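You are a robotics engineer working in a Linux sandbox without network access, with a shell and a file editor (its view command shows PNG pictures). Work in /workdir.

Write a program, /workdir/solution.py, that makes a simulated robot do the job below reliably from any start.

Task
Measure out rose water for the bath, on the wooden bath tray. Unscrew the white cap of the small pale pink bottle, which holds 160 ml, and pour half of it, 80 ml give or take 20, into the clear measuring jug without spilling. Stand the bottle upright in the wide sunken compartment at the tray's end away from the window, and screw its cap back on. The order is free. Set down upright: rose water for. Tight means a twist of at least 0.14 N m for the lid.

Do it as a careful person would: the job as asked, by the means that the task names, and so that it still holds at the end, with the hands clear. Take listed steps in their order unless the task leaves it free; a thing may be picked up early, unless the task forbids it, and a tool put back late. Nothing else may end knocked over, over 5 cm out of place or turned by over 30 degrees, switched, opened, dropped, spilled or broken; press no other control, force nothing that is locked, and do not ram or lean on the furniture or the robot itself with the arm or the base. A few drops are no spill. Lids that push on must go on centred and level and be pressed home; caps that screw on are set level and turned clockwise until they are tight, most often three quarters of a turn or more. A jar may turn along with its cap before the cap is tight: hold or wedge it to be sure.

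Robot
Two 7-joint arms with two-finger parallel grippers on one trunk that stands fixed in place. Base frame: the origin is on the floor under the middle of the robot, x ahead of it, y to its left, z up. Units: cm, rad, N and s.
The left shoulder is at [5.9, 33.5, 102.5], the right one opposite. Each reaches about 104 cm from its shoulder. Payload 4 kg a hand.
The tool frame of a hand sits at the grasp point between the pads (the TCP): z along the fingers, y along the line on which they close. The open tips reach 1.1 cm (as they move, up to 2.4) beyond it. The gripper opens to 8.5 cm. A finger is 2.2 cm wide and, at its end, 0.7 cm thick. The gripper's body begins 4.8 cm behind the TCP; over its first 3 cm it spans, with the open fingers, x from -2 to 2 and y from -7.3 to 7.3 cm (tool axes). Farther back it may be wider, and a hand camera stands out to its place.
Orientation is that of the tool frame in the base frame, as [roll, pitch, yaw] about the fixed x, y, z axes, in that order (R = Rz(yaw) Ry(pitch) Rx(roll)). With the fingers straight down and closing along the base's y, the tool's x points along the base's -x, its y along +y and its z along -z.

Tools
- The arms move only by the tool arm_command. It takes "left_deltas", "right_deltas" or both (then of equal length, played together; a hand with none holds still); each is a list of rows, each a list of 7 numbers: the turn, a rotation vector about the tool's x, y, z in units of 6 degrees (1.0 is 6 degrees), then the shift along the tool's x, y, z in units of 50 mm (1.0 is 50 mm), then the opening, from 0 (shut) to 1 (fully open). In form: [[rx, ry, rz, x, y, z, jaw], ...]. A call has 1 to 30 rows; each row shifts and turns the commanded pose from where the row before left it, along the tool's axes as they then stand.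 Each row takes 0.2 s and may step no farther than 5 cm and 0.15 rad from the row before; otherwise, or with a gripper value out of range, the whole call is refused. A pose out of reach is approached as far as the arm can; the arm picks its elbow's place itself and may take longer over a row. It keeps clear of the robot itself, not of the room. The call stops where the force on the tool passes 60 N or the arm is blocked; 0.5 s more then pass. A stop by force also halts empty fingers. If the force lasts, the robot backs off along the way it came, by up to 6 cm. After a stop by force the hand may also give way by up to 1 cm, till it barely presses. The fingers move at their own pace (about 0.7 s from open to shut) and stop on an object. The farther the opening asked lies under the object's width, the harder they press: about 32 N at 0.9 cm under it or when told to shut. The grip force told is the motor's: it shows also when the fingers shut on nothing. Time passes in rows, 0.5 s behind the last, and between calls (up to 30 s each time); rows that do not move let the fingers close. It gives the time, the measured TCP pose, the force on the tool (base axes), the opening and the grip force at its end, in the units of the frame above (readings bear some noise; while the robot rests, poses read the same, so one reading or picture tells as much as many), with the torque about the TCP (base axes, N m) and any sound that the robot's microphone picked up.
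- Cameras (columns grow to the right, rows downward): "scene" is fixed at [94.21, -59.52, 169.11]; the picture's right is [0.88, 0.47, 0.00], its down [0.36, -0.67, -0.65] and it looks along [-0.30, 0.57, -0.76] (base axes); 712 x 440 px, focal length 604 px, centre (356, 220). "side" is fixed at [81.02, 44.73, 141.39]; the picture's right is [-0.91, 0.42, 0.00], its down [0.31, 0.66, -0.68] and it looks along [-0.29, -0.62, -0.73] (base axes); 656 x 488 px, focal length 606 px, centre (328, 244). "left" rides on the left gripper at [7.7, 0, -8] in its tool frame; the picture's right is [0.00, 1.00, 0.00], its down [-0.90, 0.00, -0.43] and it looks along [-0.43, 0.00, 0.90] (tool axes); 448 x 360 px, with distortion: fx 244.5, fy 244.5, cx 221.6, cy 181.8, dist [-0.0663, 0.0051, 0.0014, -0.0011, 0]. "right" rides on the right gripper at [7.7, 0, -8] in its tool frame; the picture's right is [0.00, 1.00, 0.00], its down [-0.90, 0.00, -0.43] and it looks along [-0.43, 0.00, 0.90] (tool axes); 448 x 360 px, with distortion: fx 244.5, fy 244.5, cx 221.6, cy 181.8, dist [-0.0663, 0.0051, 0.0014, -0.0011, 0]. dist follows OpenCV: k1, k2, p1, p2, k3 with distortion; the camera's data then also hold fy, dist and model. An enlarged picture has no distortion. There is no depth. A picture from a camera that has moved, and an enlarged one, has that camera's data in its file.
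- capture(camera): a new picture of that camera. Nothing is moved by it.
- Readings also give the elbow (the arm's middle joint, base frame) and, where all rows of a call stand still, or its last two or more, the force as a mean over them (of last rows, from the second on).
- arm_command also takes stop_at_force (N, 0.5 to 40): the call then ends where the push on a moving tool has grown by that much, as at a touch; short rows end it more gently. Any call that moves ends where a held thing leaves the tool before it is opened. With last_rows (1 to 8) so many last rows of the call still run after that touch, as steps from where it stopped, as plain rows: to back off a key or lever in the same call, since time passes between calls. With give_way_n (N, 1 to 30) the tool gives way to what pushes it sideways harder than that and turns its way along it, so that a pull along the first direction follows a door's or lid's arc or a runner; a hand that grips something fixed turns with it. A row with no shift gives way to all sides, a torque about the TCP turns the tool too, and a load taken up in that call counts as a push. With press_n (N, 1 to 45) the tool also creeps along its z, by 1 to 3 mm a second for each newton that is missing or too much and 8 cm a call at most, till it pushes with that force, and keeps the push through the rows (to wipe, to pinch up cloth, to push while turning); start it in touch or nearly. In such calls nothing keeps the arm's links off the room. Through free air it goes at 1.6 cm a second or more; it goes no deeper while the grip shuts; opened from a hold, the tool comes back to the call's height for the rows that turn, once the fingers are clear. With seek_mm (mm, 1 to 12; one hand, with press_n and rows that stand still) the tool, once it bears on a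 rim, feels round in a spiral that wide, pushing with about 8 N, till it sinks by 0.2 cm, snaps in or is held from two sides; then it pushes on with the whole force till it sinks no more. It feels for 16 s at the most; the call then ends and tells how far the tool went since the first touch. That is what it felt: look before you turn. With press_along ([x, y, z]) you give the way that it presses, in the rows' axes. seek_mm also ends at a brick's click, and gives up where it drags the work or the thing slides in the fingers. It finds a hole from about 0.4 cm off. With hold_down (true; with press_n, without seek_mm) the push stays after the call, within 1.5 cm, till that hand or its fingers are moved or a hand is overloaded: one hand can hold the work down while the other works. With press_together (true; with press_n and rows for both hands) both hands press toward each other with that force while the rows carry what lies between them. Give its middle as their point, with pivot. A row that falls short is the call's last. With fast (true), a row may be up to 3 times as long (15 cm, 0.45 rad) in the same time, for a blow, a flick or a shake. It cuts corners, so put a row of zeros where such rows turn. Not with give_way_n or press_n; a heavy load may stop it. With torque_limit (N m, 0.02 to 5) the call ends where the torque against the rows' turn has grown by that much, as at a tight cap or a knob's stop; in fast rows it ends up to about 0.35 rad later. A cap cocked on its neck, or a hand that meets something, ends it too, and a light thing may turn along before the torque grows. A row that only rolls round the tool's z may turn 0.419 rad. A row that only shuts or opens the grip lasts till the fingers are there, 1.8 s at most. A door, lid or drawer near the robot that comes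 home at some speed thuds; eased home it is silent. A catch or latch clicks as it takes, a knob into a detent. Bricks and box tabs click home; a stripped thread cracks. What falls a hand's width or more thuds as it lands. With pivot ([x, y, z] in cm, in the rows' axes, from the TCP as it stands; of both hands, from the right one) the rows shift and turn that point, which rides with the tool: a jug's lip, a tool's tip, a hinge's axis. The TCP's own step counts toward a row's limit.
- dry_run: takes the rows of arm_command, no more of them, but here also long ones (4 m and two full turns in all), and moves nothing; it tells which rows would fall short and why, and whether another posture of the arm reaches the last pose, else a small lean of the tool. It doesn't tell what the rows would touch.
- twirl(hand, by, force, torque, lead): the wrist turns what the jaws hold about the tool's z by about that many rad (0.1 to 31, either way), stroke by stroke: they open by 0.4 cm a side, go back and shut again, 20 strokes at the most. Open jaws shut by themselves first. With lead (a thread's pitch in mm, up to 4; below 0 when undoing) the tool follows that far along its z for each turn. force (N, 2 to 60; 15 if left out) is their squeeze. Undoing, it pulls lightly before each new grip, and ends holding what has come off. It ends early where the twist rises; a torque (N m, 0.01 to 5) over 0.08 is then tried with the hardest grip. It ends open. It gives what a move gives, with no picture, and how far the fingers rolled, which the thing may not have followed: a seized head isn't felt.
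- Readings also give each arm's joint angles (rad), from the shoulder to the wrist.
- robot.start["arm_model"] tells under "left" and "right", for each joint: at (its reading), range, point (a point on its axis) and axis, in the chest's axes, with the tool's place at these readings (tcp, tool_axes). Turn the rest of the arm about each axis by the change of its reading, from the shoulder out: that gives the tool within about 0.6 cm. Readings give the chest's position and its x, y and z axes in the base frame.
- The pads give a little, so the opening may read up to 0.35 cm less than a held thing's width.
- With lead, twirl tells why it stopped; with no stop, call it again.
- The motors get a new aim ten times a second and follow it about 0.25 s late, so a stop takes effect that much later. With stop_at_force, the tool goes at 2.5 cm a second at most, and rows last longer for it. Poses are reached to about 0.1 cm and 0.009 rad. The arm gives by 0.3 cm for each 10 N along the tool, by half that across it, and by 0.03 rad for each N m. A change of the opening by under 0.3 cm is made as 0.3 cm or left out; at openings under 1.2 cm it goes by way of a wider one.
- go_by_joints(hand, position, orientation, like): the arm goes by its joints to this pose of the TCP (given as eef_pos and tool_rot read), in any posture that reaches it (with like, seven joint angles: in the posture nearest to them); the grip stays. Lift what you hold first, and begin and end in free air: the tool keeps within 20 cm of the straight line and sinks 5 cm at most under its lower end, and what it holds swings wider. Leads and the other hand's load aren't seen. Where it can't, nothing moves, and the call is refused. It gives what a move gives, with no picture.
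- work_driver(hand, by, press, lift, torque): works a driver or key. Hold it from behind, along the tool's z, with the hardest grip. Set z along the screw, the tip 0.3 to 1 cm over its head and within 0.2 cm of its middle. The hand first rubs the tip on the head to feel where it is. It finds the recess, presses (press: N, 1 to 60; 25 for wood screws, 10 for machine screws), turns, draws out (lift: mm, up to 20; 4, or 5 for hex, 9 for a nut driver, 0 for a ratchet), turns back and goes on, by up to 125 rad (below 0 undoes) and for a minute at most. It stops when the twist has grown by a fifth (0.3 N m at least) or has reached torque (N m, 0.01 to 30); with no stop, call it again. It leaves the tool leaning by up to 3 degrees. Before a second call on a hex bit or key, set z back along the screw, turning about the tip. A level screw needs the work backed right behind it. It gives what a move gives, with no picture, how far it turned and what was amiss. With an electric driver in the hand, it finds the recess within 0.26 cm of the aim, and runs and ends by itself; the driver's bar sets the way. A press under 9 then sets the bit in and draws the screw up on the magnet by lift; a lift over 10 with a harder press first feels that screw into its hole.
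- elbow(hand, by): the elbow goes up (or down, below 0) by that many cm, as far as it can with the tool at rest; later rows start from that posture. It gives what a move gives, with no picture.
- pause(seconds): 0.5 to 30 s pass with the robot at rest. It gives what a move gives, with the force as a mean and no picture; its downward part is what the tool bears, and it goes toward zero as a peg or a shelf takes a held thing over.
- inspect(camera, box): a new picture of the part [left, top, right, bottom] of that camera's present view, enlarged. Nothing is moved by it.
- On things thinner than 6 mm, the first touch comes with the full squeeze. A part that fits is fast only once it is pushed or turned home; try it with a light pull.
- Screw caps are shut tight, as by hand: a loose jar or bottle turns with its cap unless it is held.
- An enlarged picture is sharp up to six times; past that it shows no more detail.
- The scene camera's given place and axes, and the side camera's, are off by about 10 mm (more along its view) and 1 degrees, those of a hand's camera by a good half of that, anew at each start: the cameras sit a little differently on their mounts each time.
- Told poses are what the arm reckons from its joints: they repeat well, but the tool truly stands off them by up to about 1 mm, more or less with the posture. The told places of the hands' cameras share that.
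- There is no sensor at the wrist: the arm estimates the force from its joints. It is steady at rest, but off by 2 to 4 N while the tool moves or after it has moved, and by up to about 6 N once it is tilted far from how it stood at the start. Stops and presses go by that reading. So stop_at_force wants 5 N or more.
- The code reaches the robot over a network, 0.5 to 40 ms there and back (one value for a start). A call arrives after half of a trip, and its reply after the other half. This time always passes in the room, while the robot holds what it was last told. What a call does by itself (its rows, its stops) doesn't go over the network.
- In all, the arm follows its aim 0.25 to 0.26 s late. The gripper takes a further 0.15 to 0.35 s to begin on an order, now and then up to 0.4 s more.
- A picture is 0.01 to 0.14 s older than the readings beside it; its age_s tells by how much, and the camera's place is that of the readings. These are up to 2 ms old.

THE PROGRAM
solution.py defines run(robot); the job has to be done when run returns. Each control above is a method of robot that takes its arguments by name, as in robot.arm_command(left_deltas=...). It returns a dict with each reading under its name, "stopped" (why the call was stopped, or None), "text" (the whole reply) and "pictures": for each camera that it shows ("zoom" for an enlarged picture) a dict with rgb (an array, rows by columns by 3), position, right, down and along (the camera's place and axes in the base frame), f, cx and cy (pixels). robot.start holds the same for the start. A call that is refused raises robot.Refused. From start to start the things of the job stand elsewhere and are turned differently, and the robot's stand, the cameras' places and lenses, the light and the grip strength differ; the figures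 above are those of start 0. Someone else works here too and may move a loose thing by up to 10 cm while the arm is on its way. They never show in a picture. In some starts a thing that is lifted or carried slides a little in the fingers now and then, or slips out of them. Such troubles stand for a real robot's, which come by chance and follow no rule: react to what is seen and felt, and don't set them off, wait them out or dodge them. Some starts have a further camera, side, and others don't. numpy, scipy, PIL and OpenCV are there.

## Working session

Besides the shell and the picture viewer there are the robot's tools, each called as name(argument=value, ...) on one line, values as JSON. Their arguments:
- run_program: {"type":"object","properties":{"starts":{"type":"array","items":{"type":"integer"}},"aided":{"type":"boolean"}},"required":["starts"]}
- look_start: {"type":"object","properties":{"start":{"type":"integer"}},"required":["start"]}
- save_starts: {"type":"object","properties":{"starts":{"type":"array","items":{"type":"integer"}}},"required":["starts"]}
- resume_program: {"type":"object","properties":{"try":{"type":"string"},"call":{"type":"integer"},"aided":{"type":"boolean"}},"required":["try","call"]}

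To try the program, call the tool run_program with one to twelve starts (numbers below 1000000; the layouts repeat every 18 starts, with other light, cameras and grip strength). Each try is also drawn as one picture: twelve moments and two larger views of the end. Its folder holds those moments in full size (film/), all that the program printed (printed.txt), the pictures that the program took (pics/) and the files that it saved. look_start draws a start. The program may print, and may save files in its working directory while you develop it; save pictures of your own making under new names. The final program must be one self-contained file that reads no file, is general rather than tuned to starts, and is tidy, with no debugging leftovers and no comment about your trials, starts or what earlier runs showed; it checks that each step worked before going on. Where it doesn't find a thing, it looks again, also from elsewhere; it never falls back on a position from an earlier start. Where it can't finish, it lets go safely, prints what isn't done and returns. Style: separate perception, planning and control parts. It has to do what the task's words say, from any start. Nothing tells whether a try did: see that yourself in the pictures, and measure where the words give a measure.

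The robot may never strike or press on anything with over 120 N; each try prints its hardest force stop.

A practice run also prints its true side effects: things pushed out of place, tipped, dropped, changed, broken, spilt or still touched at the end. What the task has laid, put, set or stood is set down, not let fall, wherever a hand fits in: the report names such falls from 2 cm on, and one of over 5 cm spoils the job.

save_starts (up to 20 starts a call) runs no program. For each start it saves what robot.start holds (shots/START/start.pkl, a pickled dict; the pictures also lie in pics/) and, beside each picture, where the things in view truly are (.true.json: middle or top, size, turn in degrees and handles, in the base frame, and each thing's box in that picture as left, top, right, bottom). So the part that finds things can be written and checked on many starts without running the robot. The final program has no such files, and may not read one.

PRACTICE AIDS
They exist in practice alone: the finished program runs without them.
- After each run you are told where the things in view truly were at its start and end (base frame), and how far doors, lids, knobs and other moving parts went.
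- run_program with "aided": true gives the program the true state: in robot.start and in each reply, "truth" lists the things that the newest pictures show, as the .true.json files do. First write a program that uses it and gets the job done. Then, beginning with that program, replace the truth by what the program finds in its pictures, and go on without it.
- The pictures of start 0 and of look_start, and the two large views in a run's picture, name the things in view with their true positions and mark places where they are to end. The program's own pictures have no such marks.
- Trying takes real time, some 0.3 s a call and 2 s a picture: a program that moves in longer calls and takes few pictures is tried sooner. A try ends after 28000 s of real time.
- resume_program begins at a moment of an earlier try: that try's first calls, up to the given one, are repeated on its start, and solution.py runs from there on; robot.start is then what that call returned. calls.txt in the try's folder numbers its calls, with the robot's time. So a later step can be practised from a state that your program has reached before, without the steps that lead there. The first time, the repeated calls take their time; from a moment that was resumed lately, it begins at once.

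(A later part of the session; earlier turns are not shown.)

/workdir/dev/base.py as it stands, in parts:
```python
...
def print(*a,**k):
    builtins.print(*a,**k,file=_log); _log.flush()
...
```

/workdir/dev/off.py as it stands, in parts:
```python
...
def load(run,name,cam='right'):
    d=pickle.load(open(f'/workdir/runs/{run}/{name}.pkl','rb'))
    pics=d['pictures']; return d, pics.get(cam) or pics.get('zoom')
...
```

View /tmp/v.png

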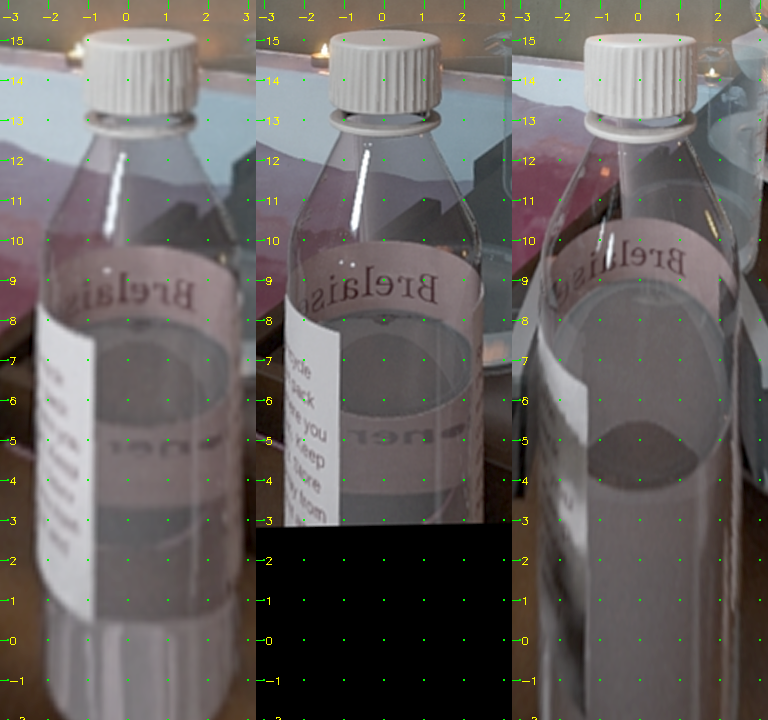

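```bash
cd /workdir; ls; ls dev runs; cat dev/base.py; cat dev/kin.py
```

```text
dev
pics
runs
shots
solution.py
start0
dev:
base.py
e1.py
e2.py
e3.py
e4.py
e5.py
e6.py
e7.py
kin.py
mont.py
mounts.pkl
off.py
p_view.py

runs:
002_start0
003_start0
004_start0
004_start1
004_start2
004_start4
004_start6
004_start7
005_start0
006_start0
007_start0
008_start0
008_start1
008_start2
008_start3
008_start4
008_start5
008_start6
008_start7
008_start8
009_start0
import numpy as np, cv2, pickle, os
from scipy.spatial.transform import Rotation as Rot
np.set_printoptions(precision=3, suppress=True, linewidth=200)
def rpy2R(r): return Rot.from_euler('xyz', r).as_matrix()
def R2rpy(R): return Rot.from_matrix(R).as_euler('xyz')
def side_R(az, pitch=0.0):
    z=np.array([np.cos(az)*np.cos(pitch), np.sin(az)*np.cos(pitch), -np.sin(pitch)])
    y=np.array([np.sin(az), -np.cos(az), 0.0])
    return np.column_stack([np.cross(y,z),y,z])
class Dev:
    def __init__(s, robot):
        s.r=robot; s.last=robot.start; s.jaw={h:min(1,robot.start[h+'_width']/8.5) for h in('left','right')}; s.n=0
    def pose(s,h): return np.array(s.last[h+'_eef_pos'],float), rpy2R(s.last[h+'_tool_rot'])
    def rows(s,h,p,R,step=3.0,ang=0.12,jaw=None):
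        p0,R0=s.pose(h)
        w=Rot.from_matrix(R0.T@R).as_rotvec()
        n=int(max(1,np.ceil(np.linalg.norm(p-p0)/step),np.ceil(np.linalg.norm(w)/ang)))
        if jaw is not None: s.jaw[h]=jaw
        out=[]
        for i in range(n):
            Ri=R0@Rot.from_rotvec(w*i/n).as_matrix()
            out.append([*(w/n/np.radians(6)),*(Ri.T@(p-p0)/n/5),s.jaw[h]])
        return [[float(v) for v in r] for r in out]
    def move(s,h,p,R=None,step=3.0,ang=0.12,jaw=None,**kw):
        p=np.array(p,float)
        if R is None: R=s.pose(h)[1]
        rows=s.rows(h,p,R,step,ang,jaw)
        for i in range(0,len(rows),30):
            s.last=s.r.arm_command(**{h+'_deltas':rows[i:i+30]},**kw)
            if s.last['stopped']: break
        q,Q=s.pose(h)
        print('move',h,p,'err',q-p,np.degrees(Rot.from_matrix(R.T@Q).as_rotvec()),'stop',s.last['stopped'],'F',s.last[h+'_wrist_force'],'q',s.last[h+'_joint angles'],'t',s.last['time'])
        return s.last
    def grip(s,h,jaw):
        s.jaw[h]=jaw
        s.last=s.r.arm_command(**{h+'_deltas':[[0,0,0,0,0,0,jaw]]})
        print('grip',h,jaw,s.last[h+'_width'],s.last[h+'_grasp_force'],s.last[h+'_wrist_force'],s.last[h+'_eef_pos'])
    def fixed(s,cam):
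        if not hasattr(s,'fx'): s.fx=dict(s.r.start['pictures'])
        if cam not in s.fx: s.fx[cam]=s.r.capture(camera=cam)['pictures'][cam]
        return s.fx[cam]
    def save(s,name,res):
        d={k:v for k,v in s.last.items()}; d.update(res)
        pickle.dump(d,open(name+'.pkl','wb'))
        for c,p in res['pictures'].items(): cv2.imwrite(f'{name}_{c}.png',p['rgb'][...,::-1])
    def cap(s,cam,name):
        res=s.r.capture(camera=cam); s.save(name,res); return res
    def zoom(s,cam,box,name):
        res=s.r.inspect(camera=cam,box=[int(b) for b in box]); s.save(name,res); return res
def project(pic,P):
    P=np.atleast_2d(P)-np.array(pic['position'])
    x=P@np.array(pic['right']);y=P@np.array(pic['down']);z=P@np.array(pic['along'])
    x=x/z;y=y/z
    if 'dist' in pic:
        k1,k2,p1,p2,k3=pic['dist'];r2=x*x+y*y;g=1+k1*r2+k2*r2*r2+k3*r2**3
        x,y=x*g+2*p1*x*y+p2*(r2+2*x*x),y*g+p1*(r2+2*y*y)+2*p2*x*y
    return np.stack([pic['cx']+pic['f']*x,pic['cy']+pic.get('fy',pic['f'])*y],1)
def things(res): return {t['name']:t for t in res['truth']} if isinstance(res['truth'],list) else res['truth']
def goj(d,h,p,R,like):
    d.last=d.r.go_by_joints(hand=h,position=[float(v) for v in p],orientation=[float(v) for v in R2rpy(R)],like=[float(v) for v in like])
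    print('goj',h,p,d.last[h+'_eef_pos'],d.last['stopped'],d.last[h+'_joint angles'],d.last[h+'_elbow'],d.last['time'])
def bot(d,res=None):
    T=things(res or d.last)
    if 'rose water bottle' not in T: print('   no bottle'); return None
    b=T['rose water bottle']; p,R=d.pose('right')
    print('   bottle',b['centre'],'tilt',b['tilt'],'yaw',b['yaw'],'in tool',R.T@(np.array(b['centre'])-p),'w',d.last['right_width'],d.last['right_grasp_force'], 'lid',T.get('lid',{}).get('centre'))
    return b
import builtins
_log=open('log.txt','w')
def print(*a,**k):
    builtins.print(*a,**k,file=_log); _log.flush()
def down_R(yaw):
    x=np.array([np.cos(yaw),np.sin(yaw),0]);z=np.array([0,0,-1.]);return np.column_stack([x,np.cross(z,x),z])
def zoom_at(d,cam,P,half,name):
    pic=d.fixed(cam); u=project(pic,np.array(P,float))[0]; H,W=pic['rgb'].shape[:2]
    a=half*W/H
    x=np.clip(u[0],a,W-a);y=np.clip(u[1],half,H-half)
    return d.zoom(cam,[x-a,y-half,x+a,y+half],name)
import numpy as np, pickle
from scipy.spatial.transform import Rotation as Rot
class Kin:
    def __init__(s,start,hand):
        m=start['arm_model'][hand]
        C=np.array(start['chest axes']).T; c=np.array(start['chest position'])
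        s.at=np.array(m['at']); s.rng=np.array(m['range'])
        s.pt=np.array(m['point'])@C.T+c; ax=np.array(m['axis'])@C.T; s.ax=ax/np.linalg.norm(ax,axis=1)[:,None]
        s.tcp=C@np.array(m['tcp'])+c; s.R=C@np.array(m['tool_axes']).T
    def fk(s,q):
        R=np.eye(3);t=np.zeros(3);P=[];A=[]
        for i in range(7):
            P.append(R@s.pt[i]+t);A.append(R@s.ax[i])
            Q=Rot.from_rotvec(s.ax[i]*(q[i]-s.at[i])).as_matrix()
            t=t+R@(s.pt[i]-Q@s.pt[i]);R=R@Q
        return R@s.tcp+t,R@s.R,np.array(P),np.array(A)
    def ik(s,p,R,q0,elbow=None,it=200):
        q=np.array(q0,float)
        for k in range(it):
            t,Q,P,A=s.fk(q)
            e=np.r_[(p-t)/30,Rot.from_matrix(R@Q.T).as_rotvec()]
            J=np.vstack([np.cross(A,t-P).T/30,A.T])
            Jp=J.T@np.linalg.inv(J@J.T+1e-4*np.eye(6))
            dq=Jp@e
            if elbow is not None:
                Je=np.zeros((3,7));Je[:,:3]=np.cross(A[:3],P[3]-P[:3]).T/30
                N=np.eye(7)-np.linalg.pinv(J)@J
                dq+=0.3*N@(Je.T@((elbow-P[3])/30))
            m=np.abs(dq).max()
            if m>0.2: dq*=0.2/m
            q=np.clip(q+dq,s.rng[:,0],s.rng[:,1])
            if m<1e-4: break
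        t,Q,P,A=s.fk(q)
        return q,np.linalg.norm(p-t)+30*np.linalg.norm(Rot.from_matrix(R@Q.T).as_rotvec()),P
```

```bash
cd /workdir; cat dev/p_view.py; cat dev/off.py; cat /tmp/cal.py; cat dev/mont.py
```

```text
class View:
    """One picture with its camera; `mount` corrects the told place (cm and rad, camera axes)."""

    def __init__(self, picture, mount=np.zeros(6)):
        self.rgb = picture["rgb"]
        self.focal = np.array([picture["f"], picture.get("fy", picture["f"])])
        self.centre = np.array([picture["cx"], picture["cy"]]) - 0.5
        self.dist = np.array(picture.get("dist", np.zeros(5)), float)
        self.told_position = np.array(picture["position"], float)
        told = np.column_stack([picture["right"], picture["down"], picture["along"]])
        self.told_axes = Rotation.from_matrix(told).as_matrix()
        self.remount(mount)
        self._slopes = {}

    def remount(self, mount):
        self.position = self.told_position + self.told_axes @ mount[:3]
        self.axes = self.told_axes @ turn(mount[3:])

    def project(self, points):
        local = (points - self.position) @ self.axes
        depth = np.maximum(local[..., 2], 0.5)
        x, y = local[..., 0] / depth, local[..., 1] / depth
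        k1, k2, p1, p2, _ = self.dist
        r2 = np.minimum(x * x + y * y, 2.5)
        gain = 1 + k1 * r2 + k2 * r2 * r2
        bent = np.stack([x * gain + 2 * p1 * x * y + p2 * (r2 + 2 * x * x),
                         y * gain + p1 * (r2 + 2 * y * y) + 2 * p2 * x * y], -1)
        return bent * self.focal + self.centre

    def camera_rays(self, pixels):
        matrix = np.array([[self.focal[0], 0, self.centre[0]], [0, self.focal[1], self.centre[1]], [0, 0, 1]])
        flat = cv2.undistortPoints(np.asarray(pixels, float).reshape(-1, 1, 2), matrix, self.dist)[:, 0]
        return unit(np.column_stack([flat, np.ones(len(flat))]))

    def slopes(self, blur):
        """Change of log colour across one blur width: rows x columns x (3 along u, 3 along v)."""
        if blur not in self._slopes:
            floor = 0.08 * np.percentile(self.rgb, 95)
            image = cv2.GaussianBlur(np.log(self.rgb.astype(np.float32) + np.float32(floor)), (0, 0), blur)
            along_v, along_u = np.gradient(image, axis=(0, 1))
            self._slopes[blur] = np.concatenate([along_u, along_v], -1) * np.float32(2.5 * np.hypot(blur, 0.7))
        return self._slopes[blur]

    def edge_support(self, points, tangents, sides, blur, knee):
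        """0 to 1 for each outline point. sides: 1 if the left of the line is brighter, -1 if darker, 0 if either."""
        pixels = self.project(points)
        ahead = unit(self.project(points + 0.02 * tangents) - pixels).astype(np.float32)
        slopes = sample(self.slopes(blur), pixels)
        across = slopes[..., :3] * ahead[..., 1:] - slopes[..., 3:] * ahead[..., :1]
        along = slopes[..., :3] * ahead[..., :1] + slopes[..., 3:] * ahead[..., 1:]
        step = np.where(sides == 0, np.sqrt((across ** 2).mean(-1)), sides * across.mean(-1))
        step = np.maximum(step - np.sqrt((along ** 2).mean(-1)), 0)
        return step / (step + knee)


def sample(image, pixels):
    """Bilinear values at the pixels; zero outside the picture."""
    rows, columns = image.shape[:2]
    u, v = pixels[..., 0], pixels[..., 1]
    inside = (u >= 0) & (v >= 0) & (u < columns - 1) & (v < rows - 1)
    u, v = np.where(inside, u, 0), np.where(inside, v, 0)
    i, j = v.astype(int), u.astype(int)
    a, b = (v - i).astype(np.float32)[..., None], (u - j).astype(np.float32)[..., None]
    top = image[i, j] * (1 - b) + image[i, j + 1] * b
    bottom = image[i + 1, j] * (1 - b) + image[i + 1, j + 1] * b
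    return (top * (1 - a) + bottom * a) * inside[..., None]


class RoundOutline:
    """The outline of a thing that is round about an axis; a guess is the place of its height 0.

    arcs: (height, radius, first and last degree from the side that faces the eye, points, side)
    walls: (lower height and radius, upper height and radius, points, side)
    """

    def __init__(self, arcs=(), walls=(), axis=UP):
        self.arcs, self.walls, self.axis = arcs, walls, np.asarray(axis, float)

    def __call__(self, guesses, eye):
        sight = eye - guesses
        eye_height = (sight @ self.axis)[:, None]
        flat = sight - eye_height * self.axis
        distance = np.linalg.norm(flat, axis=1, keepdims=True) + 1e-6
        front = (flat / distance)[:, None]
        flank = np.cross(self.axis, front)
        points, tangents, sides = [], [], []

        def add(height, radius, angle, forward, rise, spread, side):
            outward = np.cos(angle)[..., None] * front + np.sin(angle)[..., None] * flank
            points.append(guesses[:, None] + height[..., None] * self.axis + radius[..., None] * outward)
            tangents.append(forward * np.cross(self.axis, outward) + rise * self.axis + spread * outward)
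            sides.append(np.full(len(height), side))

        for height, radius, first, last, count, side in self.arcs:
            angle = np.radians(first + (last - first) * (np.arange(count) + 0.5) / count)
            add(np.full(count, height), np.full(count, radius), angle[None], 1, 0, 0, side)
        for (low, low_radius), (high, high_radius), count, side in self.walls:
            flare = (high_radius - low_radius) / (high - low)
            height = low + (high - low) * (np.arange(count) + 0.5) / count
            radius = low_radius + flare * (height - low)
            angle = np.arccos(np.clip((radius + flare * (eye_height - height)) / distance, -1, 1))
            for sense in (1, -1):
                add(height, radius, sense * angle, 0, sense, sense * flare, side)
        return np.concatenate(points, 1), np.concatenate(tangents, 1), np.concatenate(sides)


def support(views, outline, guesses, blur, knee):
    """Mean edge support of each guess over all views."""
    scores = np.zeros(len(guesses))
    for first in range(0, len(guesses), 1500):
        part = slice(first, first + 1500)
        for view in views:
            scores[part] += view.edge_support(*outline(guesses[part], view.position), blur, knee).mean(1)
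    return scores / len(views)


def lattice(centre, reach, step):
    """All guesses within `reach` of the centre, `step` apart; a reach of 0 holds that value."""
    lines = [c + s * np.arange(-round(r / s), round(r / s) + 1)
             for c, r, s in np.broadcast(centre, reach, step)]
    return np.stack(np.meshgrid(*lines, indexing="ij"), -1).reshape(-1, len(lines))


def climb(score, guess, step, halvings=4):
    """Climbs from a guess to the nearest summit of the score; a step of 0 holds that value."""
    step = np.asarray(step, float)
    moves = lattice(np.zeros(len(step)), step > 0, 1.0)
    best = score(guess[None])[0]
    for _ in range(halvings):
        for _ in range(8):
            guesses = guess + moves * step
            scores = score(guesses)
            if scores.max() <= best + 1e-7:
                break
            guess, best = guesses[scores.argmax()], scores.max()
        step = step / 2
    return guess, best


def search(views, outline, guesses, step, blurs, knee, rivals=6):
    """The best supported place of an outline: the leading guesses, well apart, are each refined."""
    step = np.asarray(step, float)
    scores = support(views, outline, guesses, blurs[0], knee)
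    found = []
    for _ in range(rivals):
        guess = guesses[scores.argmax()]
        scores[(np.abs(guesses - guess) <= 2.01 * step + 1e-6).all(1)] = -1
        for stage, blur in enumerate(blurs):
            guess, score = climb(lambda g: support(views, outline, g, blur, knee), guess, step / 2 ** (stage + 1))
        found.append((guess, score))
    return max(found, key=lambda item: item[1])
import numpy as np, cv2, pickle, glob, time
from scipy.spatial.transform import Rotation as Rot
from scipy.optimize import least_squares
np.set_printoptions(precision=3, suppress=True, linewidth=200)
def rpy2R(r): return Rot.from_euler('xyz', r).as_matrix()
def load(run,name,cam='right'):
    d=pickle.load(open(f'/workdir/runs/{run}/{name}.pkl','rb'))
    pics=d['pictures']; return d, pics.get(cam) or pics.get('zoom')
def truth(d): return {t['name']:t for t in d['truth']}
Rotation=Rot
def turn(w): return Rot.from_rotvec(w).as_matrix()
def unit(v): return v/(np.linalg.norm(v,axis=-1,keepdims=True)+1e-12)
UP=np.array([0,0,1.])
exec(open('/workdir/dev/p_view.py').read())
def rectify(view,origin,eu,ev,ur,vr,res=40,gamma=0.7,grid=1):
    u=np.arange(ur[0],ur[1],1/res);v=np.arange(vr[1],vr[0],-1/res)
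    P=np.array(origin)+u[None,:,None]*np.array(eu)+v[:,None,None]*np.array(ev)
    q=view.project(P).astype(np.float32)
    im=cv2.remap(view.rgb,q[...,0],q[...,1],cv2.INTER_CUBIC)
    im=np.ascontiguousarray((255*(im/255.)**gamma).astype(np.uint8)[...,::-1])
    for a in np.arange(np.ceil(ur[0]),ur[1],grid):
        x=int(round((a-ur[0])*res)); cv2.line(im,(x,0),(x,8),(0,255,0),1); cv2.putText(im,f'{a:g}',(x-6,20),0,0.35,(0,255,255),1)
        for b in np.arange(np.ceil(vr[0]),vr[1],grid):
            y=int(round((vr[1]-b)*res)); im[max(y-1,0):y+1,max(x-1,0):x+1]=(0,255,0)
    for b in np.arange(np.ceil(vr[0]),vr[1],grid):
        y=int(round((vr[1]-b)*res)); cv2.line(im,(0,y),(8,y),(0,255,0),1); cv2.putText(im,f'{b:g}',(9,y+4),0,0.35,(0,255,255),1)
    return im
def draw(view,outline,g,scale=1,im=None,col=(0,255,0),gamma=0.7):
    if im is None:
        im=cv2.resize((255*(view.rgb/255.)**gamma).astype(np.uint8)[...,::-1],None,fx=scale,fy=scale,interpolation=cv2.INTER_CUBIC)
    P,T,S=outline(np.array(g,float)[None],view.position)
    for q in view.project(P[0]):
        q=(q+0.5)*scale-0.5
        if np.abs(q).max()<5000: cv2.circle(im,(int(q[0]*16),int(q[1]*16)),14,col,-1,cv2.LINE_AA,4)
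    return im
import sys; sys.path.insert(0,'/workdir/dev')
from off import *
Rotation=Rot
def turn(w): return Rot.from_rotvec(w).as_matrix()
def unit(v): return v/np.linalg.norm(v,axis=-1,keepdims=True)
exec(open('/workdir/dev/p_view.py').read())
def features(view):
    g=cv2.cvtColor(view.rgb,cv2.COLOR_RGB2GRAY).astype(np.float32)
    g=np.sqrt(g/np.percentile(g,99.5)).clip(0,1)
    g=(g*255).astype(np.uint8)
    mask=np.full(g.shape,255,np.uint8)
    H,W=g.shape
    cv2.fillPoly(mask,[np.array([[0,270],[110,195],[165,215],[150,H],[0,H]]),np.array([[W,270],[340,195],[290,215],[300,H],[W,H]]),np.array([[0,335],[W,335],[W,H],[0,H]])][:2],0)
    mask[335:]=0
    k,d=cv2.SIFT_create(1500,contrastThreshold=0.012,enable_precise_upscale=True).detectAndCompute(g,mask)
    d=np.sqrt(d/d.sum(1,keepdims=True))
    return view.camera_rays([p.pt for p in k]),d
def miss(a,b,ra,rb):
    A=ra@a.axes.T;B=rb@b.axes.T;t=b.position-a.position
    na=np.cross(t,A);nb=np.cross(t,B)
    return np.sum(na*B,1)/np.sqrt((na**2).sum(1)+(nb**2).sum(1))
def calibrate(views,verbose=True):
    F=[features(v) for v in views];pairs=[]
    for i in range(len(views)):
        for j in range(i):
            S=F[i][1]@F[j][1].T
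            best=S.argmax(1);back=S.argmax(0)
            top=np.partition(S,-2,axis=1)[:,-2:]
            dist=np.sqrt(np.maximum(2-2*top,0))
            ok=(back[best]==np.arange(len(best)))&(dist[:,1]<0.85*dist[:,0])
            ra,rb=F[i][0][ok],F[j][0][best[ok]]
            near=np.abs(miss(views[i],views[j],ra,rb))<0.06
            pairs.append((views[i],views[j],ra[near],rb[near]))
    def res(m,scale):
        for v in views: v.remount(m)
        e=np.concatenate([miss(*p) for p in pairs])/scale
        e=np.sign(e)*np.sqrt(np.log1p(e*e))
        return np.r_[e,m/np.array([1,1,1,.02,.02,.02])]
    m=np.zeros(6)
    for sc in (0.02,0.008,0.003,0.0015):
        r=least_squares(res,m,args=(sc,),x_scale=[1,1,1,.02,.02,.02]);m=r.x
    res(m,1)
    e=[np.abs(miss(*p)) for p in pairs]
    sig=np.sqrt(np.diag(np.linalg.inv(r.jac.T@r.jac)))
    if verbose: print(m[:3],np.degrees(m[3:]),'inl',[int((x<0.004).sum()) for x in e],'med',np.round(np.median(np.concatenate(e))*244,2),sig[:3])
    return m
if __name__=='__main__':
  out={}
  for s in range(9):
    run=f'008_start{s}'
    print(s)
    t=time.time()
    out[run]=calibrate([View(load(run,n)[1]) for n in ['v0','v1','v2','v3','v4','v5']])
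    calibrate([View(load(run,n)[1]) for n in ['v0','v1','v2','v3','v4']])
    calibrate([View(load(run,n)[1]) for n in ['v1','v2','v3']])
  print(time.time()-t)
  pickle.dump(out,open('/workdir/dev/mounts.pkl','wb'))
import sys
from PIL import Image
def mont(files,out='/tmp/v.png',cols=3):
    ims=[Image.open(f).convert('RGB') for f in files]
    W=max(i.width for i in ims);H=max(i.height for i in ims)
    rows=(len(ims)+cols-1)//cols
    m=Image.new('RGB',(W*cols,H*rows))
    for k,i in enumerate(ims): m.paste(i,((k%cols)*W,(k//cols)*H))
    m.save(out)
if __name__=='__main__': mont(sys.argv[2:],cols=int(sys.argv[1]))
```

```bash
cd /workdir; cat dev/e5.py; echo ------; cat dev/e6.py; echo -----; cat dev/e7.py
```

```text
def path(d,h,poses,**kw):
    p0,R0=d.pose(h); rows=[]
    for p,R in poses:
        w=Rot.from_matrix(R0.T@R).as_rotvec()
        rows.append([float(v) for v in [*(w/np.radians(6)),*(R0.T@(p-p0)/5),d.jaw[h]]]); p0,R0=p,R
    for i in range(0,len(rows),30):
        d.last=d.r.arm_command(**{h+'_deltas':rows[i:i+30]},**kw)
        if d.last['stopped']: print('STOP',d.last['stopped']); break
    print('path',d.last[h+'_eef_pos'],d.last[h+'_wrist_force'],d.last[h+'_torque'],d.last[h+'_joint angles'],d.last['time'],[l for l in d.last['text'].split('\n') if not l.startswith(('left_','right_','chest','time'))])
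def run(robot):
    d=Dev(robot); d.jaw={'left':0,'right':0}
    p0,R0=d.pose('right')
    d.zoom('right',[112,50,336,230],'lev0')
    d.move('left',d.pose('left')[0]+[-8,14,10],step=2)
    lip_t=R0.T@np.array([0,0,7.4])+np.array([0,-1.0,0])
    az=np.radians(20)
    Rb=side_R(az,np.radians(5))
    ax=np.array([np.cos(az),np.sin(az),0]); u=np.array([-np.sin(az),np.cos(az),0])
    jug=np.array([80.0,6,70.4])
    def pose(th):
        R=Rot.from_rotvec(-ax*np.radians(th)).as_matrix()@Rb
        back=np.interp(th,[0,40,60,90],[8,4,1.8,1.8]); up=np.interp(th,[0,40,60,75,90],[16,11,7,4.5,3.0])
        return jug-u*back+[0,0,up]-R@lip_t,R
    d.move('right',p0+[0,0,15],step=1.5)
    d.move('right',*pose(0),step=1.5)
    path(d,'right',[pose(t) for t in np.arange(3,58,3)])
    d.cap('right','p57')
    prev=57
    for th in (62,66,70,74,77,80,83):
        path(d,'right',[pose(t) for t in np.arange(prev+1,th+.1,1)]); prev=th
        d.zoom('right',[56,30,336,255],f'p{th}a')
        d.last=robot.pause(seconds=3); print(th,d.last['right_mean force'],d.last['right_torque'],[l for l in d.last['text'].split('\n') if not l.startswith(('left_','right_','chest','time'))]); bot(d)
        d.zoom('right',[56,30,336,255],f'p{th}b')
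        if th in (70,83): zoom_at(d,'scene',jug,50,f'zs{th}')
    path(d,'right',[pose(t) for t in np.arange(80,-1,-4)])
    d.cap('right','after'); zoom_at(d,'scene',jug-[0,0,5],40,'zs_after'); zoom_at(d,'side',jug-[0,0,5],60,'zd_after')
    print(d.last['truth'])
------
def look_pose(target,az,elev,dist):
    R=side_R(az,elev-np.radians(25.5))
    v=R@np.array([-0.43,0,0.903])
    return target-v*dist-R@np.array([7.7,0,-8]),R
def run(robot):
    d=Dev(robot)
    K=Kin(robot.start,'right');KL=Kin(robot.start,'left')
    T=things(robot.start)
    c=np.array(T["bath tray's end compartment"]['top'])
    d.save('v0',robot.start)
    tgt=c+[9,-2,3]
    for i,(az,el,dist) in enumerate([(0,88,40),(70,80,38),(45,62,38),(5,58,36)]):
        p,R=look_pose(tgt,np.radians(az),np.radians(el),dist)
        q,e,P=K.ik(p,R,[0.2,1.0,-0.1,1.5,0.0,0.2 if i<2 else -0.6,0.1],elbow=np.array([30,-33,140]));print(q,e,P[3])
        goj(d,'right',p,R,q)
        r=d.cap('right',f'v{i+1}'); T=things(r); print([T.get(k,{}).get('centre') for k in('rose water bottle','measuring jug')])
    az=np.radians(30)
    R=side_R(az,np.radians(7))
    b=np.array(T['rose water bottle']['centre'])
    d.move('right',b-R[:,2]*13+[0,0,1.5],R,jaw=0.9)
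    r=d.cap('right','v5'); T=things(r); print([T.get(k,{}).get('centre') for k in('rose water bottle','measuring jug')])
    d.zoom('right',[112,20,336,200],'v5z')
    b=np.array(T['rose water bottle']['centre'])
    d.move('right',b-R[:,2]*6,R,step=2)
    r=d.cap('right','v6'); T=things(r); print([T.get(k,{}).get('centre') for k in('rose water bottle','measuring jug')])
    b=np.array(T['rose water bottle']['centre'])
    d.move('right',b,R,step=2)
    r=d.cap('right','v7'); T=things(r); print([T.get(k,{}).get('centre') for k in('rose water bottle','measuring jug')])
    d.grip('right',0.0); bot(d)
    d.cap('right','v8')
    c=c+[0,2,0]
    for tgt in [b+[0,0,3],c+[0,0,12.2],c+[0,0,7.4]]:
        d.move('right',tgt,R,step=1.5); B=bot(d)
        if d.last['stopped']: 
            d.cap('right','slip'); d.last=robot.pause(seconds=1); bot(d); d.cap('right','slip2'); return
    d.cap('right','v9')
    d.zoom('right',[112,40,336,220],'v9z')
    d.zoom('right',[200,60,260,108],'end')
-----
def brief(r,h): return [l for l in r['text'].split('\n') if not l.startswith(('left_','right_','chest')) or l.startswith((h+'_eef',h+'_wrist',h+'_torque',h+'_width',h+'_joint'))]
def run(robot):
    d=Dev(robot); d.jaw={'left':0,'right':0}
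    R=side_R(np.radians(30),np.radians(5))
    d.move('right',[68,3,79],R,step=2)
    d.move('right',[68,3,65.5],R,step=2)
    d.move('right',[68,3,63.5],R,step=0.2,stop_at_force=6); print(brief(d.last,'right')); bot(d)
    d.grip('right',0.68); bot(d)
    d.move('right',[68,3,64.4],R)
    d.grip('right',0.0); bot(d)
    d.cap('right','r0'); d.zoom('right',[112,40,336,220],'r0z')
    b=np.array(things(d.last)['rose water bottle']['centre'])
    RL=d.pose('left')[1]
    d.move('left',[b[0],b[1],78],RL,step=2)
    d.move('left',[b[0],b[1],74.9],RL,step=1)
    d.cap('right','r1'); print(things(d.last).get('lid'))
    d.move('left',[b[0],b[1],72.4],RL,step=0.15,stop_at_force=5); print(brief(d.last,'left'));print(things(d.last).get('lid'))
    d.cap('right','r2')
    for k in range(3):
        d.last=robot.twirl(hand='left',by=7.0,force=20,lead=3,torque=0.3)
        print(brief(d.last,'left')); print(things(d.last).get('lid')); bot(d)
        d.cap('right',f't{k}')
        if 'stopped' in d.last['text']: break
    d.jaw['left']=0.6
    d.move('left',d.pose('left')[0]+[0,0,10],step=1)
    d.cap('right','u'); d.zoom('right',[112,40,336,220],'uz'); print(things(d.last).get('lid'))
    d.grip('right',0.9)
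    d.move('right',d.pose('right')[0]-R[:,2]*10+[0,0,1],R)
    d.cap('right','e');d.zoom('right',[112,40,336,220],'ez')
```

```bash
cd /workdir; python3 dev/mont.py 3 runs/008_start0/v0_right.png runs/008_start0/v1_right.png runs/008_start0/v2_right.png runs/008_start0/v3_right.png runs/008_start0/v4_right.png runs/008_start0/v5_right.png runs/008_start0/v0_left.png runs/008_start0/v8_right.png runs/008_start0/v9_right.png; python3 - <<'E'
import pickle
d=pickle.load(open('/workdir/runs/008_start0/v1.pkl','rb'))
for t in d['truth']: print(t)
E
```

```text
{'name': 'rose water bottle', 'centre': [76.2, -3.7, 66.2], 'size': [4.8, 4.8, 14.8], 'yaw': 140.0, 'tilt': 0, 'foot_top_z': [58.8, 73.6]}
{'name': 'measuring jug', 'centre': [81.2, 6.0, 64.6], 'size': [13.9, 9.6, 11.6], 'yaw': 0.0, 'tilt': 0, 'foot_top_z': [58.8, 70.4], 'handles': [[87.6, 6.0, 65.1]]}
{'name': "bath tray's end compartment", 'top': [68.0, 1.0, 57.0], 'size': [17.0, 7.2], 'yaw': -90.0}
{'name': 'lid', 'centre': [76.2, -3.7, 73.1], 'size': [2.8, 2.8, 1.6], 'yaw': 140.0, 'tilt': 0, 'foot_top_z': [72.3, 73.9]}
{'name': 'strawberry', 'centre': [92.4, -2.4, 60.3], 'size': [2.9, 2.6, 3.2], 'yaw': 70.0, 'tilt': 70, 'foot_top_z': [58.4, 62.3]}
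{'name': 'bunch of grapes', 'centre': [93.8, 1.7, 60.9], 'size': [5.4, 5.1, 3.3], 'yaw': -80.0, 'tilt': 0, 'foot_top_z': [59.3, 62.6]}
{'name': 'cheese slice', 'centre': [94.5, -6.3, 60.6], 'size': [4.5, 8.4, 0.4], 'yaw': -78.0, 'tilt': 14, 'foot_top_z': [59.7, 61.6]}
{'name': 'cheese slice', 'centre': [94.5, -6.1, 60.2], 'size': [4.5, 8.4, 0.4], 'yaw': -83.0, 'tilt': 14, 'foot_top_z': [59.3, 61.0]}
{'name': 'snack plate', 'centre': [94.8, -1.2, 59.8], 'size': [19.4, 19.4, 2.1], 'yaw': -90.0, 'tilt': 0, 'foot_top_z': [58.8, 60.9]}
{'name': 'strawberry', 'centre': [97.0, -1.4, 60.3], 'size': [2.9, 2.6, 3.2], 'yaw': -78.0, 'tilt': 70, 'foot_top_z': [58.4, 62.3]}
{'name': 'chocolate bar', 'centre': [100.5, -2.3, 60.4], 'size': [6.2, 2.6, 1.1], 'yaw': -101.0, 'tilt': 31, 'foot_top_z': [59.3, 61.6]}
{'name': 'orange slice', 'centre': [109.6, 2.5, 73.3], 'size': [5.4, 5.4, 1.0], 'yaw': -97.0, 'tilt': 32, 'foot_top_z': [71.3, 75.4]}
{'name': 'wine glass', 'centre': [111.2, 2.6, 69.7], 'size': [9.4, 9.2, 21.8], 'yaw': -90.0, 'tilt': 0, 'foot_top_z': [58.8, 80.6]}
{'name': 'lime slice', 'centre': [111.3, 2.6, 72.1], 'size': [6.4, 6.4, 1.0], 'yaw': -95.0, 'tilt': 55, 'foot_top_z': [68.8, 75.5]}
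{'name': 'bath tray', 'centre': [99.4, 1.0, 58.0], 'size': [23.4, 80.4, 4.0], 'yaw': -90.0, 'tilt': 0, 'foot_top_z': [56.0, 60.0]}
{'name': 'crumpled wrapper', 'centre': [102.8, 8.6, 59.9], 'size': [5.8, 5.0, 2.2], 'yaw': -80.0, 'tilt': 0, 'foot_top_z': [58.8, 61.0]}
```

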